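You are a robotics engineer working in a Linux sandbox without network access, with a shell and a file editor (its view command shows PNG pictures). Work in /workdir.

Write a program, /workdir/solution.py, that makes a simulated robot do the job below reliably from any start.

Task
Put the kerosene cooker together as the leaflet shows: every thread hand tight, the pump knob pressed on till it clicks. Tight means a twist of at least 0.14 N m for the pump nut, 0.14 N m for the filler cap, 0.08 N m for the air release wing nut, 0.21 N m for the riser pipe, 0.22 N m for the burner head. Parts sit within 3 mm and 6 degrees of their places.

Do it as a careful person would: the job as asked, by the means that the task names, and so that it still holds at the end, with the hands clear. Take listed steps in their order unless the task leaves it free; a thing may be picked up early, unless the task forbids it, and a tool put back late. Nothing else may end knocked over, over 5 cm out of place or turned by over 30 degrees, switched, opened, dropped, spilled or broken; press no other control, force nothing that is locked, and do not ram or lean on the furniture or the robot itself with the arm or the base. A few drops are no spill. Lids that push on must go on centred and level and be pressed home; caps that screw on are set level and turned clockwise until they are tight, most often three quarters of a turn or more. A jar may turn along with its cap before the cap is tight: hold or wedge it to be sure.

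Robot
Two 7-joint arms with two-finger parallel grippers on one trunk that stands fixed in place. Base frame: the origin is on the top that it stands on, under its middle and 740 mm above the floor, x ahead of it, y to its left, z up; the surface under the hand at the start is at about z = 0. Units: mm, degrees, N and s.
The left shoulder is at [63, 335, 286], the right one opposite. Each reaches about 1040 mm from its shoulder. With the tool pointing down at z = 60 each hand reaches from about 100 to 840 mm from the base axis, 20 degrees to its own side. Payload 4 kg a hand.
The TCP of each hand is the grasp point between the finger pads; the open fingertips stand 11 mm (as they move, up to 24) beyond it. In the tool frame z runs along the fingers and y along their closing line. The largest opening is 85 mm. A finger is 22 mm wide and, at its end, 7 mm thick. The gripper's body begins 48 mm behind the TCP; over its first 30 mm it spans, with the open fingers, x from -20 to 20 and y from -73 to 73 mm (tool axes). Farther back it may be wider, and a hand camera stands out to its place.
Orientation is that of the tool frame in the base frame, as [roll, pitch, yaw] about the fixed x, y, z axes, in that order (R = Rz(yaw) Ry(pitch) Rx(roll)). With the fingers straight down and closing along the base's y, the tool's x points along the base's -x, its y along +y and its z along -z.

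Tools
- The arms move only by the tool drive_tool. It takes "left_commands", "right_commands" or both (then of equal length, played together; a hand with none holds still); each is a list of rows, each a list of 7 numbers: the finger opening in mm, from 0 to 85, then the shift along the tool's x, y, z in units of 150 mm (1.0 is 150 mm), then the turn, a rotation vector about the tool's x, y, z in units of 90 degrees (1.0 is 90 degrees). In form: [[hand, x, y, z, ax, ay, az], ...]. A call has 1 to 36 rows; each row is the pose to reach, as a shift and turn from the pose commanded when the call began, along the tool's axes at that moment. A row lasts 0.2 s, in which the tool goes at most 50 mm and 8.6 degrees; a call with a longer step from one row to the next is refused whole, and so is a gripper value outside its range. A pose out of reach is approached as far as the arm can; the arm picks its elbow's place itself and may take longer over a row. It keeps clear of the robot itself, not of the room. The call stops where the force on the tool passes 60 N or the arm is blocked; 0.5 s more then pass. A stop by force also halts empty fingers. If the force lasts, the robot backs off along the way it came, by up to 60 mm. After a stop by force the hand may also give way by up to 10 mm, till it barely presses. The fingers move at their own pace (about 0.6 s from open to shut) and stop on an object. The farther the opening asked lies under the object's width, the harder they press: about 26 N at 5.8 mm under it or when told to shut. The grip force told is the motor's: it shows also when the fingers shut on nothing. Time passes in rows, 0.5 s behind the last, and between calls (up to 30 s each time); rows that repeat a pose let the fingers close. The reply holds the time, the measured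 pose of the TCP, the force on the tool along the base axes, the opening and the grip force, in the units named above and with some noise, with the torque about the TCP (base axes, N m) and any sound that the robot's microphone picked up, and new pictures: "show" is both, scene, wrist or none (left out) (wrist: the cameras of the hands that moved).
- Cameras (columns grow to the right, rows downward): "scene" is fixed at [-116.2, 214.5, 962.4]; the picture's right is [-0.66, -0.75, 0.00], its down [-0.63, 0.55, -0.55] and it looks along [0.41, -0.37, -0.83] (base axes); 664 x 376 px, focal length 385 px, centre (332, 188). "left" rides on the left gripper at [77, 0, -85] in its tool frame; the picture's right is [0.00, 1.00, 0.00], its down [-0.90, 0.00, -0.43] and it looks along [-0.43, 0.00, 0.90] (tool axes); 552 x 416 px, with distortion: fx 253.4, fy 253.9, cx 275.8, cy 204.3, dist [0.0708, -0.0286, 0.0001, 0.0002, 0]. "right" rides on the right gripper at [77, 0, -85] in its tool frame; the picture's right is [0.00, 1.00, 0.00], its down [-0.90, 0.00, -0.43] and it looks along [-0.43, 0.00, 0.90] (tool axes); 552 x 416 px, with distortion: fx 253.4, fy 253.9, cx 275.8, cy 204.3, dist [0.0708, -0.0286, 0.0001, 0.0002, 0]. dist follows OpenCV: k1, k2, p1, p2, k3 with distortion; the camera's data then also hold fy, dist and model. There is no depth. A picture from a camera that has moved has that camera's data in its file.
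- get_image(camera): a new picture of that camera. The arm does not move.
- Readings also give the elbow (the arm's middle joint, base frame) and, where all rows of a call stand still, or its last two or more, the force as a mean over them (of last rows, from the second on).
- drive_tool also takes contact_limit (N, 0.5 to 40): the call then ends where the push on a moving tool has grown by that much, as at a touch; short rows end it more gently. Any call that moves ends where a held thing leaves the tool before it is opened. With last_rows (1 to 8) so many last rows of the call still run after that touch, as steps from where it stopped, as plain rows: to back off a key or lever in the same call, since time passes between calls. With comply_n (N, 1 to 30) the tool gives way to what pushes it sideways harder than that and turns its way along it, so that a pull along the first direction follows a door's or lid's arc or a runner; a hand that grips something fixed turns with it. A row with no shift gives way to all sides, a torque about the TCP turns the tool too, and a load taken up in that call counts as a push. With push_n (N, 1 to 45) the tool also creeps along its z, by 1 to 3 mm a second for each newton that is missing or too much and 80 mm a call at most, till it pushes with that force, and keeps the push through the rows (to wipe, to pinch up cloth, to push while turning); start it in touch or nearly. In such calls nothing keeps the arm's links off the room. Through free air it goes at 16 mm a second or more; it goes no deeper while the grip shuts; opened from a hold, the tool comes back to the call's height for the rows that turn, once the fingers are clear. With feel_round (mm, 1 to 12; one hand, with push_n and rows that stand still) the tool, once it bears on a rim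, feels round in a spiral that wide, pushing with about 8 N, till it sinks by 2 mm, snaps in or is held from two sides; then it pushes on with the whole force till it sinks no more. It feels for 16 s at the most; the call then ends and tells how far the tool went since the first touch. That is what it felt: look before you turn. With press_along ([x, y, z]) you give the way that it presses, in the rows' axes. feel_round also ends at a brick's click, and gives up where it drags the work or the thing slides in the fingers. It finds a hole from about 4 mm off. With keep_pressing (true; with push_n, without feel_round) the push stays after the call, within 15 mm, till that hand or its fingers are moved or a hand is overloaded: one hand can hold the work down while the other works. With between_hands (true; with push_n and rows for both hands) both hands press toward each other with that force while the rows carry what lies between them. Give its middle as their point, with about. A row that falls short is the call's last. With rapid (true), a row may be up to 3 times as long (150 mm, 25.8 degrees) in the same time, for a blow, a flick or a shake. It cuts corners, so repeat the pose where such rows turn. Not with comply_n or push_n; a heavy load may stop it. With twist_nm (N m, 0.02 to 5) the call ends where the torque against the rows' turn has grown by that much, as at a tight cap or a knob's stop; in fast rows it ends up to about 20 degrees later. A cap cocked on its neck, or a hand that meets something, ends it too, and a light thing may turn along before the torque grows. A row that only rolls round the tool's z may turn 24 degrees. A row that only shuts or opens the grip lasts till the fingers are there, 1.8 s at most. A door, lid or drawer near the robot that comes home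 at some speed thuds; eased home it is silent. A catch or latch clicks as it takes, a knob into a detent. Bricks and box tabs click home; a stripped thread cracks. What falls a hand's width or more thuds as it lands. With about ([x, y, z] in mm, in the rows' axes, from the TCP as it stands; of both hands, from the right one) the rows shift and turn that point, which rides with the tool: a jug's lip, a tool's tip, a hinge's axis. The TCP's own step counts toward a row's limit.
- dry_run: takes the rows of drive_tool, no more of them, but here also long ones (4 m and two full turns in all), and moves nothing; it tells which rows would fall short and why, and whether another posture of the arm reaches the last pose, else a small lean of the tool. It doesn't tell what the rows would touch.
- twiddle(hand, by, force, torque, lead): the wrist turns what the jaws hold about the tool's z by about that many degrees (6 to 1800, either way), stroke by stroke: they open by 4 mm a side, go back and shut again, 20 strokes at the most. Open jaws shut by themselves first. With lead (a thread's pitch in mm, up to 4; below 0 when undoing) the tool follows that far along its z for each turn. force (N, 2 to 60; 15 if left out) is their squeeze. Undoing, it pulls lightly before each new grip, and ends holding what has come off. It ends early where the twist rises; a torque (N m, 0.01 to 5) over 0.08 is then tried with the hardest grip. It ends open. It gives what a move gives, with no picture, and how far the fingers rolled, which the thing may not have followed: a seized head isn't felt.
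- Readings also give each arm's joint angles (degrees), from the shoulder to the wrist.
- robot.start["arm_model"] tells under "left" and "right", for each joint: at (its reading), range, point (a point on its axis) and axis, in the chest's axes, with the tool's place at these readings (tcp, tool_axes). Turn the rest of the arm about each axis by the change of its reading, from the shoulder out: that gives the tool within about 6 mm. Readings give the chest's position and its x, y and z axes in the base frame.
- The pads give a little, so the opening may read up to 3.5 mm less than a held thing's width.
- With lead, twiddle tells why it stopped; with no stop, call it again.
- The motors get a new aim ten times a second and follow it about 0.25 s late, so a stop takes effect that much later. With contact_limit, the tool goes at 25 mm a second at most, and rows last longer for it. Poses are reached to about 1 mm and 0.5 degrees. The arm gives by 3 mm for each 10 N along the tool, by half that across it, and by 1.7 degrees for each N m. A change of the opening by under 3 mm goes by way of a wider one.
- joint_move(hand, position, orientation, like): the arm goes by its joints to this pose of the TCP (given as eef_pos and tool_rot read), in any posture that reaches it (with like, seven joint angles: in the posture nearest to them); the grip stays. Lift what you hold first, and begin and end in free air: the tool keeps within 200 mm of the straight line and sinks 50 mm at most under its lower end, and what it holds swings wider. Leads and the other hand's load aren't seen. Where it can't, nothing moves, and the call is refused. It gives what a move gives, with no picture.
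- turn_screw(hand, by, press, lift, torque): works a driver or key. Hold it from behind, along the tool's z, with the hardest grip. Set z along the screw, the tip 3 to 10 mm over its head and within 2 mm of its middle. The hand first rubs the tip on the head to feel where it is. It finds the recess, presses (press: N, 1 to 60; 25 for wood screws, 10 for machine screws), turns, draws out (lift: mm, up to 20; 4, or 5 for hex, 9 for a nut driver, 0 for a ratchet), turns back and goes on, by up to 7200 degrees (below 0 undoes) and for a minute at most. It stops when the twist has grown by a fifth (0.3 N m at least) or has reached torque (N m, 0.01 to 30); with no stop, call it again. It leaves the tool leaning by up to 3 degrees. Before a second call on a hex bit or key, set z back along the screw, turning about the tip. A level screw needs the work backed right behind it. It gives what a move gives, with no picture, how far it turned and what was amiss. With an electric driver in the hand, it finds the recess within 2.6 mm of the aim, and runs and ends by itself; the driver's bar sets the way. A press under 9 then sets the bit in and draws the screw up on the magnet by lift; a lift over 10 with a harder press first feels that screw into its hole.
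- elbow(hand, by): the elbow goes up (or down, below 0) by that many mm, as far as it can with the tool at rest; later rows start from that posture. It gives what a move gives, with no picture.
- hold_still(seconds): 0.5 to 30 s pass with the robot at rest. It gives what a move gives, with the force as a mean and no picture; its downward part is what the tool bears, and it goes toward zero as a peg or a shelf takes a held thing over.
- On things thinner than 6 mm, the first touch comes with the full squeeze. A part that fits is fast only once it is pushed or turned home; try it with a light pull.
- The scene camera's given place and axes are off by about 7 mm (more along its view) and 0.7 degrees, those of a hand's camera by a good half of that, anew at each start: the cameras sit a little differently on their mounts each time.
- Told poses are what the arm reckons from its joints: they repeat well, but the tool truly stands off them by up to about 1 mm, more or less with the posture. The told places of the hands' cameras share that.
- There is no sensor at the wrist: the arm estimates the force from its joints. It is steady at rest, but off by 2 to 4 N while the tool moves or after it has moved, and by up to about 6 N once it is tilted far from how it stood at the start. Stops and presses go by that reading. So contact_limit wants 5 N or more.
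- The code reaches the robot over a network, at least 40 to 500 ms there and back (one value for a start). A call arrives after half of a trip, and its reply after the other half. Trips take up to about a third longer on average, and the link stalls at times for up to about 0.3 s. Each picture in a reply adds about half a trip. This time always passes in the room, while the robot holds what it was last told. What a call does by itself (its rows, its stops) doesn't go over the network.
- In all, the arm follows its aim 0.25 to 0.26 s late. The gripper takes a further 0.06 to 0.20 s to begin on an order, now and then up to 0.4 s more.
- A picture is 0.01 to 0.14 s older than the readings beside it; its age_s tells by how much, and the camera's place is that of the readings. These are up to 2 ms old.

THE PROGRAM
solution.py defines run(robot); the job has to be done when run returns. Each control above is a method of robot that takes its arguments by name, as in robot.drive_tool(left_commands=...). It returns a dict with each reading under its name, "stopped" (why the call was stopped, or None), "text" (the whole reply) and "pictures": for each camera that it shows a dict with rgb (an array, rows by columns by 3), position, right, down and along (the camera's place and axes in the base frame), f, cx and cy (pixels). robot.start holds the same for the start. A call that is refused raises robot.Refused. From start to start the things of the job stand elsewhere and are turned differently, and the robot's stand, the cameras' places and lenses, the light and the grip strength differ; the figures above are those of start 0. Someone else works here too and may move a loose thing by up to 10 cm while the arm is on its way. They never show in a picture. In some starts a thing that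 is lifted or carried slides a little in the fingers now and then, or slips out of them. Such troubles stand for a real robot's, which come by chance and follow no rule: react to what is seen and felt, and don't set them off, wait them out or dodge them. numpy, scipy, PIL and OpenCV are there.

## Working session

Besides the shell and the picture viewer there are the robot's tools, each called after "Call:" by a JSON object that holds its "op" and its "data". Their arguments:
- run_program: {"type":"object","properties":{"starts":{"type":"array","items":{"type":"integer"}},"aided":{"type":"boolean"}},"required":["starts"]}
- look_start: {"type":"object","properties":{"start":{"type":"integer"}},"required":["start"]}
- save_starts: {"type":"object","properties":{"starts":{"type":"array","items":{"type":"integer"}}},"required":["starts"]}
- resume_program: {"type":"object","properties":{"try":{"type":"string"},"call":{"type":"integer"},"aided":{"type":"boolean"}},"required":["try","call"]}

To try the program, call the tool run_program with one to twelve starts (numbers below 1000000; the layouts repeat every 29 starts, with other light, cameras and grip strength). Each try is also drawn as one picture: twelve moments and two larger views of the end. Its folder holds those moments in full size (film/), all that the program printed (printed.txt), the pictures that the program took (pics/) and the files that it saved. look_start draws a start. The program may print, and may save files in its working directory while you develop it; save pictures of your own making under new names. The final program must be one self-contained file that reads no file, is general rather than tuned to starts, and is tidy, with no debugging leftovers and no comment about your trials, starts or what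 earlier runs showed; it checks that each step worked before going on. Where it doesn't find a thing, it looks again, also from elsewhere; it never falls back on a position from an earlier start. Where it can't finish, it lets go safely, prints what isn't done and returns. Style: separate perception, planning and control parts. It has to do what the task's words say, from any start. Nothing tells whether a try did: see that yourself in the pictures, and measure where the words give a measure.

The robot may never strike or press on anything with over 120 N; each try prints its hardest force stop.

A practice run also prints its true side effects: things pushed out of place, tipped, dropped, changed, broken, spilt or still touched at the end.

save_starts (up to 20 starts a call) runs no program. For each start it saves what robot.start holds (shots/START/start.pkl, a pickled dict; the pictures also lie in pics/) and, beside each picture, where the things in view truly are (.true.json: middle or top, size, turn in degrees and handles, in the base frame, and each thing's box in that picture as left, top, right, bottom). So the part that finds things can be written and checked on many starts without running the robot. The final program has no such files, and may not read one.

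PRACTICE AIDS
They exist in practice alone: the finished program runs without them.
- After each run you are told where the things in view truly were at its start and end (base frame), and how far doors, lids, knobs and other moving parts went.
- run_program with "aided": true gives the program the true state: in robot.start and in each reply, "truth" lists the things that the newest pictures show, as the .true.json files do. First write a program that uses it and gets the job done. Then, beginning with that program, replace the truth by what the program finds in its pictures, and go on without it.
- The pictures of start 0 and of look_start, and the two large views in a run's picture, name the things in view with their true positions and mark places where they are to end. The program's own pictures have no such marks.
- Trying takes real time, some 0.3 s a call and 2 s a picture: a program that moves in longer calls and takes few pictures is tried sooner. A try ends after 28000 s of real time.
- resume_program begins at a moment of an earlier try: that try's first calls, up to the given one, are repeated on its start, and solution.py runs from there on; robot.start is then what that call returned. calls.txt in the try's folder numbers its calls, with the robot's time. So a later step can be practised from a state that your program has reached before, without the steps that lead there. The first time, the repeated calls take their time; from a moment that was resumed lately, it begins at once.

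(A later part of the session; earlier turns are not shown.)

Call:
{"op": "run_program", "data": {"starts": [108,104,103,112,116,117,118,119,120,124,125,128]}}

```text
start 108: the program ran to its end; ended at 1336 s after 512 calls; force stops 0; side effects: none; picture: runs/028_start108/film.png
truly, at the start (base frame, mm): cooker tank middle [479.0, 94.0, 57.0], turned 166.0 degrees; pump plunger middle [587.0, 243.0, 46.0], turned -174.0 degrees; fibre washer middle [313.0, 131.0, 18.0], turned 180.0 degrees; priming dish middle [186.0, 109.0, 15.0], turned 13.0 degrees; inner burner cap middle [278.0, 215.0, 11.0], turned 93.0 degrees; outer burner cap middle [481.0, -68.0, 15.0], turned 6.0 degrees; cooker leg middle [794.0, 264.0, 106.0], turned -174.0 degrees; cooker leg middle [742.0, 259.0, 106.0], turned -174.0 degrees; cooker leg middle [691.0, 253.0, 106.0], turned -174.0 degrees; cooker leg middle [639.0, 248.0, 106.0], turned -174.0 degrees; pan support middle [751.0, -2.0, 11.0], turned -83.0 degrees; pump nut middle [107.0, -33.0, 16.0], turned -16.0 degrees; pump knob middle [239.0, 316.0, 13.0], turned 11.0 degrees; filler cap middle [235.0, -86.0, 17.0], turned 12.0 degrees; air release wing nut middle [137.0, 27.0, 22.0], turned -38.0 degrees; riser pipe middle [299.0, 68.0, 40.0], turned 65.0 degrees
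truly, at the end (base frame, mm): cooker tank middle [477.0, 96.0, 57.0], turned 164.0 degrees; pump plunger middle [425.0, 111.0, 118.0], turned -161.0 degrees; priming dish middle [478.0, 96.0, 145.0], turned -52.0 degrees; outer burner cap middle [477.0, 96.0, 196.0], turned 2.0 degrees; cooker leg middle [430.0, 181.0, 130.0], turned 170.0 degrees; cooker leg middle [562.0, 143.0, 130.0], turned 170.0 degrees; cooker leg middle [524.0, 11.0, 130.0], turned 155.0 degrees; cooker leg middle [392.0, 49.0, 130.0], turned 154.0 degrees; pan support middle [477.0, 97.0, 227.0], turned -16.0 degrees; pump nut middle [425.0, 111.0, 112.0], turned 46.0 degrees; pump knob middle [425.0, 111.0, 162.0], turned -19.0 degrees; filler cap middle [529.0, 81.0, 95.0], turned 166.0 degrees; air release wing nut middle [492.0, 150.0, 100.0], turned 66.0 degrees; riser pipe middle [477.0, 96.0, 120.0], turned 18.0 degrees; burner head middle [477.0, 96.0, 168.0], turned -81.0 degrees; cooker leaflet middle [612.0, -296.0, 133.0], turned -169.0 degrees
fibre washer: done
pump plunger: done
air release wing nut: done
filler cap: done
pump nut: done
pump knob: done
riser pipe: done
priming dish: done
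burner head: done
inner burner cap: done
outer burner cap: done
cooker leg: done
cooker leg: done
cooker leg: done
cooker leg: done
pan support: done

start 104: the program ran to its end; ended at 1433 s after 522 calls; force stops 0; side effects: none; picture: runs/028_start104/film.png
truly, at the start (base frame, mm): cooker tank middle [321.0, 0.0, 57.0], turned -90.0 degrees; pump plunger middle [251.0, 184.0, 46.0], turned -91.0 degrees; fibre washer middle [255.0, -150.0, 18.0], turned -92.0 degrees; priming dish middle [482.0, -436.0, 7.0], turned 177.0 degrees; inner burner cap middle [196.0, -153.0, 13.0], turned 83.0 degrees; outer burner cap middle [101.0, 64.0, 15.0], turned 42.0 degrees; cooker leg middle [256.0, 392.0, 106.0], turned -91.0 degrees; cooker leg middle [255.0, 340.0, 106.0], turned -91.0 degrees; cooker leg middle [254.0, 288.0, 106.0], turned -91.0 degrees; cooker leg middle [253.0, 236.0, 106.0], turned -91.0 degrees; pan support middle [425.0, 253.0, 11.0], turned -8.0 degrees; pump nut middle [375.0, -303.0, 16.0], turned 131.0 degrees; pump knob middle [172.0, -287.0, 13.0], turned 52.0 degrees; filler cap middle [475.0, -144.0, 17.0], turned 119.0 degrees; air release wing nut middle [446.0, -298.0, 22.0], turned 51.0 degrees; riser pipe middle [484.0, -373.0, 40.0], turned -149.0 degrees
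truly, at the end (base frame, mm): cooker tank middle [319.0, -1.0, 57.0], turned -91.0 degrees; priming dish middle [320.0, -1.0, 145.0], turned -69.0 degrees; outer burner cap middle [101.0, 64.0, 15.0], turned 42.0 degrees; pan support middle [425.0, 253.0, 11.0], turned -8.0 degrees; pump nut middle [318.0, -55.0, 112.0], turned -67.0 degrees; pump knob middle [318.0, -55.0, 162.0], turned 3.0 degrees; riser pipe middle [319.0, -1.0, 120.0], turned -33.0 degrees; burner head middle [319.0, -1.0, 168.0], turned 165.0 degrees; chutney cup middle [245.0, 653.0, 16.0], turned -90.0 degrees; chutney cup middle [332.0, 653.0, 16.0], turned -90.0 degrees; pickle cup middle [245.0, 740.0, 16.0], turned -90.0 degrees; cup lid middle [245.0, 566.0, 10.0], turned -90.0 degrees; pickle cup middle [332.0, 740.0, 16.0], turned -90.0 degrees; cup lid middle [332.0, 566.0, 10.0], turned -90.0 degrees; chutney cup middle [419.0, 653.0, 16.0], turned -90.0 degrees; pickle cup middle [419.0, 740.0, 16.0], turned -90.0 degrees
fibre washer: done
pump plunger: done
air release wing nut: done
filler cap: done
pump nut: done
pump knob: the left arm was stopped on its way
pump knob: it slipped out of the fingers
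pump knob: done
riser pipe: done
priming dish: done
burner head: it slipped out of the fingers
burner head: done
inner burner cap: it isn't where it was seen
Stopped: the inner burner cap is nowhere to be seen. Not done: inner burner cap, outer burner cap, cooker leg, cooker leg, cooker leg, cooker leg, pan support.

start 103: the program ran to its end; ended at 1378 s after 561 calls; force stops 0; side effects: none; picture: runs/028_start103/film.png
truly, at the start (base frame, mm): cooker tank middle [318.0, -112.0, 57.0], turned 4.0 degrees; fibre washer middle [207.0, -280.0, 18.0], turned -90.0 degrees; priming dish middle [381.0, -457.0, 15.0], turned -162.0 degrees; inner burner cap middle [160.0, -293.0, 16.0], turned -92.0 degrees; outer burner cap middle [303.0, -522.0, 19.0], turned -36.0 degrees; cooker leg middle [167.0, 237.0, 106.0], turned -99.0 degrees; cooker leg middle [159.0, 186.0, 106.0], turned -99.0 degrees; cooker leg middle [151.0, 135.0, 106.0], turned -99.0 degrees; cooker leg middle [142.0, 83.0, 106.0], turned -99.0 degrees; pan support middle [431.0, 192.0, 11.0], turned -87.0 degrees; pump nut middle [515.0, -557.0, 8.0], turned -100.0 degrees; pump knob middle [535.0, -352.0, 13.0], turned -17.0 degrees; filler cap middle [433.0, -323.0, 17.0], turned 81.0 degrees; air release wing nut middle [537.0, -284.0, 14.0], turned -71.0 degrees; riser pipe middle [287.0, -244.0, 40.0], turned -18.0 degrees; burner head middle [582.0, -459.0, 26.0], turned -126.0 degrees
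truly, at the end (base frame, mm): cooker tank middle [318.0, -113.0, 57.0], turned 4.0 degrees; pump plunger middle [371.0, -109.0, 118.0], turned -109.0 degrees; priming dish middle [318.0, -113.0, 145.0], turned -117.0 degrees; outer burner cap middle [318.0, -113.0, 196.0], turned 63.0 degrees; cooker leg middle [245.0, -49.0, 130.0], turned -95.0 degrees; cooker leg middle [391.0, -177.0, 130.0], turned -155.0 degrees; cooker leg middle [254.0, -186.0, 130.0], turned -140.0 degrees; cooker leg middle [381.0, -40.0, 130.0], turned -124.0 degrees; pan support middle [318.0, -112.0, 227.0], turned -176.0 degrees; pump nut middle [372.0, -109.0, 112.0], turned 84.0 degrees; pump knob middle [371.0, -109.0, 162.0], turned 31.0 degrees; filler cap middle [264.0, -117.0, 95.0], turned -116.0 degrees; air release wing nut middle [322.0, -169.0, 100.0], turned 124.0 degrees; riser pipe middle [318.0, -113.0, 120.0], turned 91.0 degrees; burner head middle [318.0, -113.0, 168.0], turned 66.0 degrees; pickle cup middle [419.0, 640.0, 16.0], turned -90.0 degrees
fibre washer: done
pump plunger: done
air release wing nut: done
filler cap: done
pump nut: done
pump knob: done
riser pipe: done
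priming dish: done
burner head: done
inner burner cap: done
outer burner cap: done
cooker leg: done
cooker leg: the right arm fell short of its aim
cooker leg: done
cooker leg: done
cooker leg: done
pan support: done

start 112: the program ran to its end; ended at 1409 s after 522 calls; force stops 0; side effects: none; picture: runs/028_start112/film.png
truly, at the start (base frame, mm): cooker tank middle [356.0, -442.0, 57.0], turned 77.0 degrees; pump plunger middle [169.0, -303.0, 46.0], turned -86.0 degrees; fibre washer middle [258.0, -684.0, 18.0], turned -90.0 degrees; priming dish middle [502.0, -787.0, 15.0], turned -177.0 degrees; inner burner cap middle [431.0, -775.0, 19.0], turned 84.0 degrees; outer burner cap middle [49.0, -640.0, 15.0], turned 34.0 degrees; cooker leg middle [153.0, -95.0, 106.0], turned -86.0 degrees; cooker leg middle [157.0, -147.0, 106.0], turned -86.0 degrees; cooker leg middle [161.0, -199.0, 106.0], turned -86.0 degrees; cooker leg middle [165.0, -251.0, 106.0], turned -86.0 degrees; pan support middle [406.0, -148.0, 11.0], turned 18.0 degrees; pump nut middle [488.0, -644.0, 16.0], turned -28.0 degrees; pump knob middle [277.0, -590.0, 13.0], turned -109.0 degrees; filler cap middle [420.0, -641.0, 17.0], turned -39.0 degrees; air release wing nut middle [294.0, -759.0, 22.0], turned -45.0 degrees; riser pipe middle [505.0, -401.0, 32.0], turned -54.0 degrees
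truly, at the end (base frame, mm): cooker tank middle [356.0, -442.0, 57.0], turned 77.0 degrees; priming dish middle [357.0, -443.0, 145.0], turned 152.0 degrees; outer burner cap middle [356.0, -442.0, 196.0], turned 112.0 degrees; cooker leg middle [274.0, -493.0, 130.0], turned 156.0 degrees; cooker leg middle [408.0, -525.0, 130.0], turned -174.0 degrees; cooker leg middle [305.0, -360.0, 130.0], turned -175.0 degrees; cooker leg middle [439.0, -391.0, 130.0], turned -84.0 degrees; pan support middle [356.0, -441.0, 227.0], turned -13.0 degrees; pump nut middle [369.0, -389.0, 112.0], turned 113.0 degrees; filler cap middle [344.0, -495.0, 95.0], turned 93.0 degrees; air release wing nut middle [411.0, -455.0, 100.0], turned 67.0 degrees; riser pipe middle [356.0, -442.0, 120.0], turned -120.0 degrees; burner head middle [356.0, -442.0, 168.0], turned -121.0 degrees; chutney cup middle [419.0, 203.0, 16.0], turned -90.0 degrees; pickle cup middle [419.0, 290.0, 16.0], turned -90.0 degrees; spoon rest middle [500.0, 175.0, 7.0], turned -90.0 degrees
fibre washer: done
pump plunger: done
air release wing nut: done
filler cap: done
pump nut: done
pump knob: done
riser pipe: done
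priming dish: done
burner head: done
inner burner cap: done
outer burner cap: done
cooker leg: done
cooker leg: done
cooker leg: done
cooker leg: done
pan support: done

start 116: the program ran to its end; ended at 1500 s after 594 calls; force stops 0; side effects: none; picture: runs/028_start116/film.png
truly, at the start (base frame, mm): cooker tank middle [322.0, -141.0, 57.0], turned -102.0 degrees; fibre washer middle [219.0, -337.0, 18.0], turned -90.0 degrees; priming dish middle [482.0, -529.0, 14.0], turned -163.0 degrees; outer burner cap middle [218.0, -611.0, 15.0], turned 0.0 degrees; cooker leg middle [166.0, 245.0, 106.0], turned -82.0 degrees; cooker leg middle [174.0, 193.0, 106.0], turned -82.0 degrees; cooker leg middle [181.0, 142.0, 106.0], turned -82.0 degrees; cooker leg middle [189.0, 90.0, 106.0], turned -82.0 degrees; pan support middle [403.0, 151.0, 11.0], turned -82.0 degrees; pump nut middle [353.0, -491.0, 16.0], turned 174.0 degrees; pump knob middle [311.0, -314.0, 21.0], turned 160.0 degrees; filler cap middle [455.0, -302.0, 17.0], turned 71.0 degrees; air release wing nut middle [235.0, -490.0, 22.0], turned -37.0 degrees; riser pipe middle [118.0, -509.0, 12.0], turned 87.0 degrees; burner head middle [390.0, -597.0, 26.0], turned -139.0 degrees; parts board middle [330.0, -425.0, 8.0], turned -90.0 degrees
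truly, at the end (base frame, mm): cooker tank middle [322.0, -138.0, 57.0], turned -103.0 degrees; pump plunger middle [309.0, -190.0, 118.0], turned -123.0 degrees; priming dish middle [322.0, -138.0, 145.0], turned -138.0 degrees; inner burner cap middle [321.0, -138.0, 192.0], turned 80.0 degrees; outer burner cap middle [321.0, -138.0, 196.0], turned 91.0 degrees; cooker leg middle [404.0, -87.0, 130.0], turned -125.0 degrees; cooker leg middle [271.0, -55.0, 130.0], turned -104.0 degrees; cooker leg middle [239.0, -189.0, 130.0], turned -125.0 degrees; cooker leg middle [372.0, -220.0, 130.0], turned -140.0 degrees; pan support middle [322.0, -138.0, 227.0], turned -104.0 degrees; pump nut middle [309.0, -191.0, 112.0], turned -120.0 degrees; pump knob middle [309.0, -190.0, 162.0], turned 177.0 degrees; filler cap middle [334.0, -85.0, 95.0], turned -132.0 degrees; air release wing nut middle [267.0, -125.0, 100.0], turned 138.0 degrees; riser pipe middle [322.0, -138.0, 120.0], turned -140.0 degrees; burner head middle [322.0, -138.0, 168.0], turned 2.0 degrees
fibre washer: done
pump plunger: done
air release wing nut: done
filler cap: done
pump nut: it slipped out of the fingers
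pump nut: done
pump knob: done
riser pipe: done
priming dish: done
burner head: done
inner burner cap: done
outer burner cap: done
cooker leg: done
cooker leg: done
cooker leg: done
cooker leg: done
pan support: done

start 117: the program ran to its end; ended at 1432 s after 601 calls; force stops 0; side effects: none; picture: runs/028_start117/film.png
truly, at the start (base frame, mm): cooker tank middle [348.0, -130.0, 57.0], turned 8.0 degrees; pump plunger middle [186.0, -22.0, 46.0], turned -74.0 degrees; fibre washer middle [219.0, -337.0, 18.0], turned -90.0 degrees; priming dish middle [421.0, -297.0, 15.0], turned -158.0 degrees; inner burner cap middle [278.0, -386.0, 19.0], turned -179.0 degrees; outer burner cap middle [315.0, -624.0, 15.0], turned 178.0 degrees; cooker leg middle [129.0, 178.0, 106.0], turned -74.0 degrees; cooker leg middle [143.0, 128.0, 106.0], turned -74.0 degrees; cooker leg middle [157.0, 78.0, 106.0], turned -74.0 degrees; cooker leg middle [171.0, 28.0, 106.0], turned -74.0 degrees; pan support middle [392.0, 141.0, 11.0], turned -172.0 degrees; pump knob middle [435.0, -623.0, 13.0], turned 108.0 degrees; filler cap middle [81.0, -174.0, 9.0], turned -109.0 degrees; air release wing nut middle [171.0, -146.0, 14.0], turned -174.0 degrees; riser pipe middle [524.0, -484.0, 32.0], turned -114.0 degrees; burner head middle [540.0, -303.0, 26.0], turned 114.0 degrees
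truly, at the end (base frame, mm): cooker tank middle [349.0, -131.0, 57.0], turned 8.0 degrees; pump plunger middle [402.0, -123.0, 118.0], turned -97.0 degrees; fibre washer middle [349.0, -131.0, 87.0], turned -143.0 degrees; priming dish middle [348.0, -131.0, 145.0], turned -126.0 degrees; outer burner cap middle [349.0, -131.0, 196.0], turned -98.0 degrees; cooker leg middle [290.0, -208.0, 130.0], turned -105.0 degrees; cooker leg middle [426.0, -189.0, 130.0], turned -126.0 degrees; cooker leg middle [407.0, -53.0, 130.0], turned -108.0 degrees; cooker leg middle [272.0, -72.0, 130.0], turned -95.0 degrees; pan support middle [348.0, -130.0, 227.0], turned -172.0 degrees; pump nut middle [402.0, -123.0, 112.0], turned -76.0 degrees; pump knob middle [402.0, -123.0, 162.0], turned -169.0 degrees; filler cap middle [295.0, -138.0, 95.0], turned -19.0 degrees; air release wing nut middle [357.0, -186.0, 100.0], turned -152.0 degrees; riser pipe middle [349.0, -131.0, 120.0], turned -72.0 degrees; burner head middle [349.0, -131.0, 168.0], turned -27.0 degrees
fibre washer: done
pump plunger: done
air release wing nut: done
filler cap: done
pump nut: done
pump knob: done
riser pipe: done
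priming dish: done
burner head: done
inner burner cap: done
outer burner cap: done
cooker leg: done
cooker leg: done
cooker leg: done
cooker leg: done
pan support: done

start 118: the program ran to its end; ended at 1402 s after 582 calls; force stops 0; side effects: none; picture: runs/028_start118/film.png
truly, at the start (base frame, mm): cooker tank middle [343.0, -280.0, 57.0], turned -90.0 degrees; pump plunger middle [112.0, -67.0, 46.0], turned -111.0 degrees; fibre washer middle [210.0, -430.0, 18.0], turned -90.0 degrees; priming dish middle [550.0, -556.0, 7.0], turned -53.0 degrees; inner burner cap middle [273.0, -450.0, 19.0], turned -104.0 degrees; outer burner cap middle [150.0, -428.0, 18.0], turned -116.0 degrees; cooker leg middle [186.0, 127.0, 106.0], turned -111.0 degrees; cooker leg middle [168.0, 78.0, 106.0], turned -111.0 degrees; cooker leg middle [149.0, 30.0, 106.0], turned -111.0 degrees; cooker leg middle [131.0, -19.0, 106.0], turned -111.0 degrees; pan support middle [375.0, 24.0, 11.0], turned 91.0 degrees; pump nut middle [264.0, -570.0, 16.0], turned -24.0 degrees; pump knob middle [367.0, -422.0, 21.0], turned -67.0 degrees; filler cap middle [409.0, -714.0, 9.0], turned 10.0 degrees; air release wing nut middle [392.0, -593.0, 22.0], turned 2.0 degrees; riser pipe middle [369.0, -717.0, 12.0], turned -164.0 degrees
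truly, at the end (base frame, mm): cooker tank middle [342.0, -280.0, 57.0], turned -91.0 degrees; pump plunger middle [342.0, -334.0, 118.0], turned 141.0 degrees; priming dish middle [342.0, -281.0, 145.0], turned 37.0 degrees; inner burner cap middle [342.0, -280.0, 192.0], turned -59.0 degrees; outer burner cap middle [342.0, -281.0, 196.0], turned -43.0 degrees; cooker leg middle [410.0, -349.0, 130.0], turned 173.0 degrees; cooker leg middle [275.0, -211.0, 130.0], turned -164.0 degrees; cooker leg middle [273.0, -348.0, 130.0], turned 173.0 degrees; cooker leg middle [412.0, -212.0, 130.0], turned -172.0 degrees; pan support middle [342.0, -279.0, 227.0], turned 90.0 degrees; pump nut middle [342.0, -334.0, 112.0], turned 141.0 degrees; pump knob middle [342.0, -334.0, 162.0], turned -37.0 degrees; filler cap middle [343.0, -226.0, 95.0], turned 165.0 degrees; air release wing nut middle [286.0, -279.0, 100.0], turned 100.0 degrees; riser pipe middle [342.0, -280.0, 120.0], turned -131.0 degrees; burner head middle [342.0, -280.0, 168.0], turned 119.0 degrees
fibre washer: done
pump plunger: done
air release wing nut: done
filler cap: done
pump nut: done
pump knob: done
riser pipe: done
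priming dish: done
burner head: done
inner burner cap: done
outer burner cap: done
cooker leg: done
cooker leg: done
cooker leg: done
cooker leg: done
pan support: done

start 119: the program ran to its end; ended at 2340 s after 962 calls; force stops 0; side effects: none; picture: runs/028_start119/film.png
truly, at the start (base frame, mm): cooker tank middle [151.0, -162.0, 57.0], turned -11.0 degrees; fibre washer middle [219.0, -337.0, 18.0], turned -90.0 degrees; priming dish middle [235.0, -394.0, 15.0], turned -4.0 degrees; inner burner cap middle [277.0, -581.0, 13.0], turned 1.0 degrees; outer burner cap middle [390.0, -509.0, 23.0], turned 119.0 degrees; cooker leg middle [120.0, 203.0, 106.0], turned -80.0 degrees; cooker leg middle [129.0, 152.0, 106.0], turned -80.0 degrees; cooker leg middle [137.0, 101.0, 106.0], turned -80.0 degrees; cooker leg middle [146.0, 49.0, 106.0], turned -80.0 degrees; pan support middle [417.0, -20.0, 11.0], turned 169.0 degrees; pump nut middle [433.0, -610.0, 8.0], turned 153.0 degrees; pump knob middle [320.0, -240.0, 13.0], turned -47.0 degrees; filler cap middle [476.0, -212.0, 9.0], turned -23.0 degrees; air release wing nut middle [265.0, -622.0, 14.0], turned 99.0 degrees; riser pipe middle [319.0, -476.0, 40.0], turned 172.0 degrees; burner head middle [502.0, -333.0, 26.0], turned 133.0 degrees
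truly, at the end (base frame, mm): cooker tank middle [152.0, -162.0, 57.0], turned -11.0 degrees; priming dish middle [152.0, -162.0, 145.0], turned 40.0 degrees; outer burner cap middle [152.0, -162.0, 196.0], turned 45.0 degrees; cooker leg middle [97.0, -82.0, 130.0], turned -106.0 degrees; cooker leg middle [207.0, -242.0, 130.0], turned -121.0 degrees; cooker leg middle [72.0, -216.0, 130.0], turned -88.0 degrees; pan support middle [152.0, -162.0, 227.0], turned 169.0 degrees; pump nut middle [205.0, -172.0, 112.0], turned -18.0 degrees; filler cap middle [99.0, -152.0, 95.0], turned 56.0 degrees; air release wing nut middle [141.0, -217.0, 100.0], turned -45.0 degrees; riser pipe middle [152.0, -162.0, 120.0], turned -34.0 degrees; burner head middle [152.0, -162.0, 168.0], turned -61.0 degrees; pickle cup middle [332.0, 590.0, 16.0], turned -90.0 degrees; tiffin frame middle [370.0, 740.0, 102.0], turned -90.0 degrees; pickle cup middle [419.0, 590.0, 16.0], turned -90.0 degrees; pickle cup middle [245.0, 590.0, 16.0], turned -90.0 degrees
fibre washer: done
pump plunger: done
air release wing nut: done
filler cap: done
pump nut: done
pump knob: done
riser pipe: done
priming dish: done
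burner head: done
inner burner cap: it doesn't go on
inner burner cap: it doesn't go on
inner burner cap: it slipped out of the fingers
inner burner cap: it slipped out of the fingers
inner burner cap: done
outer burner cap: it slipped out of the fingers
outer burner cap: done
cooker leg: done
cooker leg: done
cooker leg: this grip can't seat it
cooker leg: it isn't where it was seen
cooker leg: done
cooker leg: done
pan support: done

start 120: the program ran to its end; ended at 1442 s after 590 calls; force stops 0; side effects: none; picture: runs/028_start120/film.png
truly, at the start (base frame, mm): cooker tank middle [404.0, 20.0, 57.0], turned 166.0 degrees; pump plunger middle [199.0, 118.0, 46.0], turned -89.0 degrees; fibre washer middle [219.0, -237.0, 18.0], turned -90.0 degrees; priming dish middle [308.0, -156.0, 7.0], turned 43.0 degrees; inner burner cap middle [370.0, -392.0, 19.0], turned 36.0 degrees; outer burner cap middle [343.0, -538.0, 15.0], turned 162.0 degrees; cooker leg middle [195.0, 326.0, 106.0], turned -89.0 degrees; cooker leg middle [196.0, 274.0, 106.0], turned -89.0 degrees; cooker leg middle [197.0, 222.0, 106.0], turned -89.0 degrees; cooker leg middle [198.0, 170.0, 106.0], turned -89.0 degrees; pan support middle [385.0, 268.0, 11.0], turned -93.0 degrees; pump knob middle [393.0, -511.0, 13.0], turned -37.0 degrees; filler cap middle [175.0, 44.0, 9.0], turned 124.0 degrees; air release wing nut middle [233.0, -107.0, 14.0], turned 25.0 degrees; riser pipe middle [416.0, -139.0, 32.0], turned 147.0 degrees; burner head middle [354.0, -310.0, 34.0], turned 40.0 degrees
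truly, at the end (base frame, mm): cooker tank middle [404.0, 21.0, 57.0], turned 166.0 degrees; pump plunger middle [351.0, 34.0, 118.0], turned -84.0 degrees; priming dish middle [404.0, 21.0, 145.0], turned 83.0 degrees; outer burner cap middle [404.0, 21.0, 196.0], turned -122.0 degrees; cooker leg middle [354.0, 104.0, 130.0], turned -133.0 degrees; cooker leg middle [454.0, -62.0, 130.0], turned -148.0 degrees; cooker leg middle [320.0, -29.0, 130.0], turned -118.0 degrees; cooker leg middle [487.0, 71.0, 130.0], turned -73.0 degrees; pan support middle [403.0, 22.0, 227.0], turned -104.0 degrees; pump nut middle [351.0, 34.0, 112.0], turned -29.0 degrees; pump knob middle [351.0, 34.0, 162.0], turned -70.0 degrees; filler cap middle [456.0, 8.0, 95.0], turned -67.0 degrees; air release wing nut middle [417.0, 75.0, 100.0], turned -123.0 degrees; riser pipe middle [404.0, 21.0, 120.0], turned -140.0 degrees; burner head middle [404.0, 21.0, 168.0], turned -168.0 degrees; parts board middle [330.0, -325.0, 8.0], turned -90.0 degrees
fibre washer: done
pump plunger: done
air release wing nut: done
filler cap: done
pump nut: done
pump knob: the right arm has no free way
pump knob: the right arm has no free way
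pump knob: the right arm has no free way
pump knob: the right arm has no free way
pump knob: the right arm has no free way
pump knob: the right arm has no free way
pump knob: done
riser pipe: done
priming dish: done
burner head: done
inner burner cap: done
outer burner cap: done
cooker leg: done
cooker leg: done
cooker leg: done
cooker leg: done
pan support: done

start 124: the program ran to its end; ended at 1408 s after 533 calls; force stops 0; side effects: none; picture: runs/028_start124/film.png
truly, at the start (base frame, mm): cooker tank middle [273.0, -93.0, 57.0], turned 128.0 degrees; fibre washer middle [219.0, -287.0, 18.0], turned -90.0 degrees; priming dish middle [439.0, -290.0, 15.0], turned -55.0 degrees; inner burner cap middle [338.0, -450.0, 19.0], turned -34.0 degrees; outer burner cap middle [430.0, -586.0, 15.0], turned -97.0 degrees; cooker leg middle [187.0, 297.0, 106.0], turned -93.0 degrees; cooker leg middle [185.0, 245.0, 106.0], turned -93.0 degrees; cooker leg middle [182.0, 193.0, 106.0], turned -93.0 degrees; cooker leg middle [179.0, 141.0, 106.0], turned -93.0 degrees; pan support middle [371.0, 190.0, 11.0], turned -110.0 degrees; pump nut middle [168.0, -418.0, 12.0], turned -91.0 degrees; pump knob middle [365.0, -307.0, 21.0], turned 30.0 degrees; filler cap middle [113.0, -202.0, 9.0], turned 167.0 degrees; air release wing nut middle [441.0, -443.0, 22.0], turned -10.0 degrees; riser pipe middle [344.0, -535.0, 32.0], turned -101.0 degrees; burner head middle [559.0, -398.0, 26.0], turned 38.0 degrees
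truly, at the end (base frame, mm): cooker tank middle [273.0, -92.0, 57.0], turned 128.0 degrees; pump plunger middle [240.0, -50.0, 118.0], turned -120.0 degrees; priming dish middle [273.0, -91.0, 145.0], turned 36.0 degrees; outer burner cap middle [272.0, -92.0, 196.0], turned -19.0 degrees; cooker leg middle [176.0, -80.0, 130.0], turned -161.0 degrees; cooker leg middle [285.0, 4.0, 130.0], turned -116.0 degrees; cooker leg middle [369.0, -104.0, 130.0], turned -127.0 degrees; cooker leg middle [261.0, -188.0, 130.0], turned -130.0 degrees; pan support middle [272.0, -91.0, 227.0], turned -142.0 degrees; pump nut middle [239.0, -49.0, 112.0], turned -94.0 degrees; pump knob middle [240.0, -50.0, 162.0], turned 83.0 degrees; filler cap middle [306.0, -134.0, 95.0], turned -88.0 degrees; air release wing nut middle [317.0, -57.0, 100.0], turned 138.0 degrees; riser pipe middle [273.0, -92.0, 120.0], turned 141.0 degrees; burner head middle [273.0, -92.0, 168.0], turned -107.0 degrees; chutney cup middle [419.0, 553.0, 16.0], turned -90.0 degrees
fibre washer: done
pump plunger: done
air release wing nut: done
filler cap: done
pump nut: done
pump knob: done
riser pipe: done
priming dish: done
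burner head: the fingers didn't close on it
burner head: done
inner burner cap: done
outer burner cap: done
cooker leg: done
cooker leg: done
cooker leg: done
cooker leg: done
pan support: done

start 125: the program ran to its end; ended at 577 s after 177 calls; force stops 0; side effects: none; picture: runs/028_start125/film.png
truly, at the start (base frame, mm): cooker tank middle [414.0, -119.0, 57.0], turned -87.0 degrees; pump plunger middle [137.0, 14.0, 46.0], turned -80.0 degrees; fibre washer middle [219.0, -337.0, 18.0], turned -90.0 degrees; priming dish middle [192.0, -121.0, 7.0], turned -22.0 degrees; inner burner cap middle [543.0, -597.0, 11.0], turned 136.0 degrees; outer burner cap middle [579.0, -313.0, 15.0], turned 176.0 degrees; cooker leg middle [100.0, 219.0, 106.0], turned -80.0 degrees; cooker leg middle [109.0, 168.0, 106.0], turned -80.0 degrees; cooker leg middle [118.0, 117.0, 106.0], turned -80.0 degrees; cooker leg middle [128.0, 65.0, 106.0], turned -80.0 degrees; pan support middle [344.0, 164.0, 11.0], turned 98.0 degrees; pump nut middle [272.0, -204.0, 8.0], turned 141.0 degrees; pump knob middle [380.0, -609.0, 13.0], turned -164.0 degrees; filler cap middle [170.0, -273.0, 9.0], turned -178.0 degrees; air release wing nut middle [226.0, -191.0, 14.0], turned -92.0 degrees; riser pipe middle [361.0, -537.0, 40.0], turned 24.0 degrees
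truly, at the end (base frame, mm): cooker tank middle [413.0, -118.0, 57.0], turned -87.0 degrees; pump plunger middle [416.0, -172.0, 118.0], turned -107.0 degrees; fibre washer middle [413.0, -118.0, 88.0], turned -147.0 degrees; priming dish middle [192.0, -121.0, 7.0], turned -22.0 degrees; inner burner cap middle [543.0, -597.0, 11.0], turned 136.0 degrees; outer burner cap middle [579.0, -313.0, 15.0], turned 176.0 degrees; cooker leg middle [100.0, 219.0, 106.0], turned -80.0 degrees; cooker leg middle [109.0, 168.0, 106.0], turned -80.0 degrees; cooker leg middle [118.0, 117.0, 106.0], turned -80.0 degrees; cooker leg middle [128.0, 65.0, 106.0], turned -80.0 degrees; pan support middle [344.0, 164.0, 11.0], turned 98.0 degrees; pump nut middle [272.0, -204.0, 8.0], turned 141.0 degrees; pump knob middle [380.0, -609.0, 13.0], turned -164.0 degrees; filler cap middle [170.0, -273.0, 9.0], turned -178.0 degrees; riser pipe middle [361.0, -537.0, 40.0], turned 24.0 degrees; burner head middle [504.0, -311.0, 20.0], turned -86.0 degrees
fibre washer: done
pump plunger: done
air release wing nut: done
filler cap: the left arm fell short of its aim
filler cap: the left arm fell short of its aim
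filler cap: the left arm fell short of its aim
filler cap: the left arm fell short of its aim
filler cap: the left arm fell short of its aim
filler cap: the left arm fell short of its aim
filler cap: the left arm fell short of its aim
filler cap: the left arm fell short of its aim
filler cap: the left arm fell short of its aim
filler cap: the left arm fell short of its aim
filler cap: the left arm fell short of its aim
filler cap: the left arm fell short of its aim
filler cap: the left arm fell short of its aim
filler cap: the left arm fell short of its aim
filler cap: the left arm fell short of its aim
filler cap: the left arm fell short of its aim
filler cap: the left arm fell short of its aim
filler cap: the left arm fell short of its aim
filler cap: the left arm fell short of its aim
filler cap: the left arm fell short of its aim
watchdog

start 128: the program ran to its end; ended at 1391 s after 542 calls; force stops 0; side effects: none; picture: runs/028_start128/film.png
truly, at the start (base frame, mm): cooker tank middle [354.0, -50.0, 57.0], turned -109.0 degrees; pump plunger middle [199.0, 119.0, 46.0], turned -99.0 degrees; fibre washer middle [219.0, -237.0, 18.0], turned -90.0 degrees; priming dish middle [497.0, -234.0, 11.0], turned 59.0 degrees; inner burner cap middle [457.0, -385.0, 19.0], turned -51.0 degrees; outer burner cap middle [284.0, -249.0, 23.0], turned -19.0 degrees; cooker leg middle [232.0, 324.0, 106.0], turned -99.0 degrees; cooker leg middle [224.0, 273.0, 106.0], turned -99.0 degrees; cooker leg middle [216.0, 222.0, 106.0], turned -99.0 degrees; cooker leg middle [207.0, 170.0, 106.0], turned -99.0 degrees; pan support middle [418.0, 212.0, 11.0], turned 92.0 degrees; pump nut middle [264.0, -317.0, 16.0], turned -16.0 degrees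; pump knob middle [160.0, -125.0, 13.0], turned 152.0 degrees; filler cap middle [366.0, -386.0, 17.0], turned -109.0 degrees; air release wing nut middle [368.0, -431.0, 22.0], turned 179.0 degrees; riser pipe middle [610.0, -281.0, 32.0], turned -32.0 degrees
truly, at the end (base frame, mm): cooker tank middle [352.0, -51.0, 57.0], turned -110.0 degrees; pump plunger middle [333.0, -101.0, 118.0], turned -105.0 degrees; fibre washer middle [353.0, -50.0, 87.0], turned -140.0 degrees; priming dish middle [352.0, -51.0, 145.0], turned 91.0 degrees; outer burner cap middle [352.0, -51.0, 196.0], turned 6.0 degrees; cooker leg middle [393.0, -139.0, 130.0], turned 166.0 degrees; cooker leg middle [440.0, -10.0, 130.0], turned -59.0 degrees; cooker leg middle [264.0, -91.0, 130.0], turned -134.0 degrees; cooker leg middle [312.0, 38.0, 130.0], turned -75.0 degrees; pan support middle [351.0, -51.0, 227.0], turned 70.0 degrees; pump nut middle [333.0, -101.0, 112.0], turned 120.0 degrees; pump knob middle [333.0, -101.0, 162.0], turned 177.0 degrees; filler cap middle [371.0, 0.0, 95.0], turned 78.0 degrees; air release wing nut middle [299.0, -31.0, 100.0], turned -39.0 degrees; riser pipe middle [352.0, -51.0, 120.0], turned 125.0 degrees; burner head middle [352.0, -51.0, 168.0], turned -106.0 degrees
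fibre washer: done
pump plunger: done
air release wing nut: done
filler cap: done
pump nut: done
pump knob: done
riser pipe: done
priming dish: done
burner head: done
inner burner cap: done
outer burner cap: done
cooker leg: done
cooker leg: done
cooker leg: done
cooker leg: done
pan support: it isn't where it was seen
pan support: done
```

```bash
cd /workdir; awk '/== filler/{f=1} f' runs/028_start125/log.txt | cut -c1-230 | head -40; grep -n "stroke" runs/028_start125/log.txt | tail -n 3; grep -n "went" runs/028_start125/log.txt | tail -n 5
```

```text
 450.2 #153 == filler cap cpu 69 mem 322 04:14:43
 450.2 #153   plan ('L', np.float64(4.0), 'lean 0', None) 1.4s
 450.2 #153 SETBACK the left arm refused a move (it found no way there; nothing moved) None call<swing<follow<travel<approach<take
 457.1 #154   went left [ 170.5 -272.6  146.8] 1 tres 0.0 [ 94.  52.  35.  61. -28.  75.  -3.]
 458.9 #156   find_again v41 iller cap q0.66 n112 [ 170.  -273.1    8.5] t0.0 moved [-0.4 -0.5  0. ]  0.4s
 458.9 #156   followed iller cap q0.66 n112 [ 170.  -273.1    8.5] t0.0 1
 463.8 #157 SHORT ["row 2 (row 2: the arm would meet the robot's body; short by 17.0 mm and 0.0 degrees)"] [ 56.8  64.7 -62.1  61.6  54.   80.5 -48.7]
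 463.8 #157 SETBACK the left arm fell short of its aim None drive<glide<take
 463.8 #157   plan ('L', np.float64(5.9), 'lean 0', None) 1.8s
 466.4 #158 SHORT ['row 1 (row 1: the arm would meet the other arm; short by 15.0 mm and 0.0 degrees)'] [ 56.8  63.3 -62.3  60.7  52.9  82.  -47.9]
 466.4 #158 SETBACK the left arm fell short of its aim None drive<glide<lift_elbow<travel<approach<take
 466.4 #158   plan ('L', np.float64(7.6), 'lean 0', None) 3.4s
 470.5 #159 SHORT ['row 1 (row 1: the arm would meet the other arm; short by 34.0 mm and 0.0 degrees)'] [ 56.9  63.4 -62.3  60.6  52.9  82.  -47.9]
 470.5 #159 SETBACK the left arm fell short of its aim None drive<glide<lift_elbow<travel<approach<take
 470.5 #159   plan ('R', np.float64(8.9), 'lean 35', (array([ 590., -430.,    0.]), 0)) 4.0s
 475.3 #160 SHORT ['row 1 (row 1: the arm would meet the other arm; short by 34.0 mm and 0.0 degrees)'] [ 56.9  63.4 -62.3  60.6  52.9  82.  -47.9]
 475.3 #160 SETBACK the left arm fell short of its aim None drive<glide<lift_elbow<make_way<travel<approach<ta
 475.3 #160   plan ('L', np.float64(9.8), 'lean 0', None) 4.4s
 480.4 #161 SHORT ['row 1 (row 1: the arm would meet the other arm; short by 34.0 mm and 0.0 degrees)'] [ 56.9  63.4 -62.3  60.6  52.9  82.  -47.9]
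 480.4 #161 SETBACK the left arm fell short of its aim None drive<glide<lift_elbow<travel<approach<take
 480.4 #161   plan ('R', np.float64(10.2), 'lean 35', (array([ 590., -430.,    0.]), 0)) 3.7s
 484.9 #162 SHORT ['row 1 (row 1: the arm would meet the other arm; short by 34.0 mm and 0.0 degrees)'] [ 56.9  63.4 -62.3  60.6  52.9  82.  -47.9]
 484.9 #162 SETBACK the left arm fell short of its aim None drive<glide<lift_elbow<make_way<travel<approach<ta
 484.9 #162   plan ('L', np.float64(11.7), 'lean 0', None) 4.3s
 490.1 #163 SHORT ['row 1 (row 1: the arm would meet the other arm; short by 34.0 mm and 0.0 degrees)'] [ 56.9  63.4 -62.3  60.6  52.9  82.  -47.9]
 490.1 #163 SETBACK the left arm fell short of its aim None drive<glide<lift_elbow<travel<approach<take
 490.1 #163   plan ('R', np.float64(12.3), 'lean 35', (array([ 590., -430.,    0.]), 0)) 4.3s
 495.2 #164 SHORT ['row 1 (row 1: the arm would meet the other arm; short by 34.0 mm and 0.0 degrees)'] [ 56.9  63.4 -62.3  60.6  52.9  82.  -47.9]
 495.2 #164 SETBACK the left arm fell short of its aim None drive<glide<lift_elbow<make_way<travel<approach<ta
 495.2 #164   plan ('L', np.float64(13.5), 'lean 0', None) 4.2s
 500.1 #165 SHORT ['row 1 (row 1: the arm would meet the other arm; short by 34.0 mm and 0.0 degrees)'] [ 56.9  63.4 -62.3  60.6  52.9  82.  -47.9]
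 500.1 #165 SETBACK the left arm fell short of its aim None drive<glide<lift_elbow<travel<approach<take
 500.1 #165   plan ('R', np.float64(13.7), 'lean 35', (array([ 590., -430.,    0.]), 0)) 4.7s
 505.6 #166 SHORT ['row 1 (row 1: the arm would meet the other arm; short by 34.0 mm and 0.0 degrees)'] [ 56.9  63.4 -62.3  60.6  52.9  82.  -47.9]
 505.6 #166 SETBACK the left arm fell short of its aim None drive<glide<lift_elbow<make_way<travel<approach<ta
 505.6 #166   plan ('L', np.float64(15.1), 'lean 0', None) 4.4s
 510.8 #167 SHORT ['row 1 (row 1: the arm would meet the other arm; short by 34.0 mm and 0.0 degrees)'] [ 56.9  63.4 -62.3  60.6  52.9  82.  -47.9]
 510.8 #167 SETBACK the left arm fell short of its aim None drive<glide<lift_elbow<travel<approach<take
 510.8 #167   plan ('R', np.float64(15.5), 'lean 35', (array([ 590., -430.,    0.]), 0)) 5.3s
 516.9 #168 SHORT ['row 1 (row 1: the arm would meet the other arm; short by 34.0 mm and 0.0 degrees)'] [ 56.9  63.4 -62.3  60.6  52.9  82.  -47.9]
107: 428.4 #145   stroke 1800/2160  twist 0.13 [ 357.8 -121.5  124. ] [-72.5  49.6]
108: 437.5 #148   stroke 1980/2160  twist 0.13 [ 357.6 -121.   123.8] [-72.5  50. ]
109: 448.2 #151   stroke 2160/2160 RESISTED twist 0.43 [ 357.4 -121.5  124.1] [15.3 99.3]
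68: 290.4 #84   went left [137.4  14.5 208.2] 1 tres 0.0 [ 75.  10.  -0. 116.  -0.  54. -46.]
75: 304.9 #92   went left [ 417.3 -173.1  220. ] 1 tres 0.0 [54. 46. -1. 52.  1. 81.  2.]
85: 322.2 #102   went left [ 226.4 -190.4  158.2] 2 tres 0.0 [71. 40. -3. 78.  2. 63. 18.]
92: 340.5 #111   went left [ 358.2 -120.9  156.1] 2 tres 0.0 [ 57.  39.   1.  80.  -1.  62. -89.]
115: 457.1 #154   went left [ 170.5 -272.6  146.8] 1 tres 0.0 [ 94.  52.  35.  61. -28.  75.  -3.]
```

```bash
cd /workdir; grep -n -A12 "small" runs/028_start104/log.txt | head -16 | cut -c1-150;  grep -n "scrutiny" runs/028_start104/log.txt | cut -c1-200; awk '/== inner/{f=1} f' runs/028_start104/log.txt | grep -v "no free way" | cut -c1-200 | head -90
```

```text
34: 219.2 #65   small 54.0s 
35-      pump nut q0.71 n194 [ 374.2 -304.2   15.6] t0.0 
36-      iller cap q0.70 n270 [ 474.3 -144.7   16.5] t0.0 
37-      ming dish q0.68 n438 [ 481.7 -436.2    6.4] t0.0 
38-      pump knob q0.67 n176 [ 170.7 -288.4   12.5] t0.0 
39-       wing nut q0.66 n154 [ 445.5 -298.9   22. ] t0.0 
40-      iser pipe q0.65 n325 [ 483.9 -374.6   39.6] t0.0 
41-      re washer q0.62 n212 [ 254.3 -150.7   17.6] t0.0 
42-      urner cap q0.51 n213 [99.9 62.6 14.6] t0.0 
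43-      rner head q0.40 n495 [ 139.6 -424.7   26.2] t0.0 
44-      urner cap q0.33 n259 [ 194.9 -153.3   14.3] t87.5
45- 252.0 #66   went left [356.9 627.  335. ] 1 tres 0.0 [-44.  15.   2.  84.  -1.  82.   1.]
46- 254.2 #67   went right [ 99.9  62.6 220. ] 1 tres 0.0 [  83.   17.   -1.  103.    1.   60. -120.]
--
187: 729.3 #259   small 0.4s 
188-      pump knob q0.59 n127 [ 271.9 -182.8   20.5] t0.0
48: 255.0 #68   scrutiny urner cap q0.51 n213 [99.9 62.6 14.6] t0.0 -> urner cap q0.69 n75 [100.7  62.9  14.6] t0.0 1 
49: 255.0 #68   scrutiny rner head q0.40 n495 [ 139.6 -424.7   26.2] t0.0 -> rner head q0.40 n495 [ 139.6 -424.7   26.2] t0.0 0 
54: 266.9 #72   scrutiny urner cap q0.33 n259 [ 194.9 -153.3   14.3] t87.5 -> urner cap q0.59 n228 [ 194.9 -153.5   14.1] t87.6 2 
1094.9 #434 == inner burner cap cpu 134 mem 479 04:32:09
1094.9 #434   plan ('L', np.float64(12.3), 'lean 58', (array([500., -10.,   0.]), 0)) 8.0s
1113.3 #437   went left [ 116.4 -144.8  133.3] 1 tres 0.0 [100.  36.  -2. 100.  39.  55.  58.]
1115.4 #439   find_again v85 urner cap q0.52 n290 [ 194.8 -153.4   13.6] t88.7 moved [-0.1  0.  -0.5]  1.8s
1115.4 #439   find_again v85 urner cap q0.56 n64 [ 192.7 -152.8   14.2] t90.3 moved [-2.2  0.7  0.1]  0.4s
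1115.4 #439   followed urner cap q0.52 n290 [ 194.8 -153.4   13.6] t88.7 3
1119.8 #441   find_again v86 urner cap q0.52 n373 [ 194.7 -153.    12.8] t89.0 moved [-0.1  0.4 -0.8]  2.2s
1119.8 #441   followed urner cap q0.52 n373 [ 194.7 -153.    12.8] t89.0 4
1124.7 #442   probe 10 False left 0.4 part  [1.2, -1.9, -1.5]
1128.0 #444   lifted 26.3 43.1 [-18.5  -0.   28.1]
1140.1 #448   went left [500.    4.1  75.5] 4 tres 0.0 [  4.  54.  -6. 107. -83.  53. 156.]
1140.9 #449   find_in_hand v87 q0.85 n59 d[-0.1  0.  -0.1] r[-0. -0. -0.] at [499.7 -10.4  55.3]  0.2s
1144.3 #451   probe 6 True left 7.3 part [500.1  -9.3   0.4] [0.2, 0.5, -0.5]
1147.1 #453   plan ('L', np.float64(2.4), 'lean 0', None) 2.6s
1160.3 #455   went left [500.  -10.  152.6] 2 tres 0.0 [38. 41.  1. 76. -1. 64.  8.]
1162.1 #457   find_again v88 urner cap q0.22 n96 [498.   -8.8  13.4] t86.9 moved [-2.   1.2  3. ]  0.5s
1162.1 #457   followed urner cap q0.22 n96 [498.   -8.8  13.4] t86.9 1
1162.1 #457 SETBACK it isn't where it was seen [500.  -10.   10.5] confirm<take
1162.1 #457 SEARCH inner burner cap [500.  -10.   10.5]
1164.2 #458   went left [500. -10. 210.] 1 tres 0.0 [39. 38.  3. 71. -1. 72.  1.]
1173.2 #461   went left [500. -10. 210.] 1 tres 0.0 [ 37.  38.  -1.  71.   1.  71. 120.]
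1174.0 #462   small 5.3s
1182.3 #463   went left [476.1 -44.7 315. ] 1 tres 0.0 [42. 36.  1. 55. -1. 89. 80.]
1187.5 #465   went left [476.1 -44.7 315. ] 1 tres 0.0 [ 40.  36.  -4.  55.   2.  89. 149.]
1196.8 #467   went left [476.1 -44.7 315. ] 1 tres 0.0 [42. 36.  1. 55. -1. 90.  1.]
1206.1 #469   went left [476.1 -44.7 315. ] 1 tres 0.0 [  43.   36.    3.   55.   -2.   89. -148.]
1219.3 #471   went left [554.4  67.1 315. ] 1 tres 0.0 [27. 36. -2. 55.  1. 89. 79.]
1220.1 #472   small 11.6s
1240.8 #473   went left [ 90.2  41.6 315. ] 1 tres 0.0 [ 75.  -2.  -9. 107.  -0.  75. -79.]
1250.6 #475   went left [341.3 400.2 315. ] 1 tres 0.0 [ -4.  -2.  10. 107.   0.  75.  80.]
1261.3 #478   went left [ 109.  -137.4  315. ] 2 tres 0.0 [ 82.  22.  -3.  77.   1.  80. -81.]
1268.8 #481   went left [316.  466.1 315. ] 2 tres 0.0 [-27.  -2.   1. 107.   0.  75. -80.]
1275.7 #484   went left [ 251.4 -196.2  315. ] 2 tres 0.0 [ 69.  36.  -2.  55.   1.  90. -81.]
1285.5 #486   went left [439.9 330.  315. ] 1 tres 0.0 [ 0. 10.  1. 94. -0. 76. 80.]
1291.4 #488   went right [ 341.3 -400.2  315. ] 1 tres 0.0 [ -5.  -2.   9. 107.   0.  75.  80.]
1296.7 #490   went right [ 619.9 -330.   315. ] 1 tres 0.0 [ -1.  36.  -2.  55.   1.  90. 150.]
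1302.5 #492   went left [168.6 735.7 335. ] 1 tres 0.0 [-73.  15.   3.  84.  -1.  82.   1.]
1315.7 #494   went right [ -5.5 135.4 315. ] 2 tres 0.0 [ 98.  22.  -1.  77.   0.  81. -80.]
1323.3 #497   went right [ 428.6 -421.9  315. ] 2 tres 0.0 [-11.  10.   4.  94.  -1.  76. -79.]
1332.5 #499   went left [619.9 330.  315. ] 1 tres 0.0 [ -2.  36.  -3.  54.   2.  90. 149.]
1346.7 #502   went left [  -5.5 -135.4  315. ] 2 tres 0.0 [ 97.  22.  -1.  77.   1.  81. -80.]
1347.5 #503   small 16.3s
1377.3 #505   went left [159.1 602.5 315. ] 2 tres 0.0 [-67.  -2.   3. 107.   0.  75. 150.]
1380.3 #507   went left [275.4 524.  315. ] 1 tres 0.0 [-52.  -2. -10. 107.  -0.  75. 151.]
1384.4 #509   went left [554.4 592.9 315. ] 1 tres 0.0 [-29.  36.  -1.  54.   1.  90. 150.]
1386.8 #511   went left [603.3 465.5 315. ] 1 tres 0.0 [-17.  36.  -6.  55.   4.  89. 148.]
1400.1 #513   went right [ 603.3 -465.5  315. ] 1 tres 0.0 [-15.  36.  -2.  55.   1.  90. 149.]
1404.9 #516   went right [ 275.4 -524.   315. ] 2 tres 2.0 [-34.  -2.   8. 107.   0.  75. 150.]
1418.9 #519   went left [ 19.5 617.2 315. ] 2 tres 0.0 [-82.  -2.  16. 107.   0.  75. -80.]
1432.3 #521   went left [272.4 645.  315. ] 1 tres 0.0 [-57.  10.  -1.  94.   0.  76. 149.]
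1433.1 #522   small 16.4s
1433.1 #522 END cpu 208 04:38:11
```

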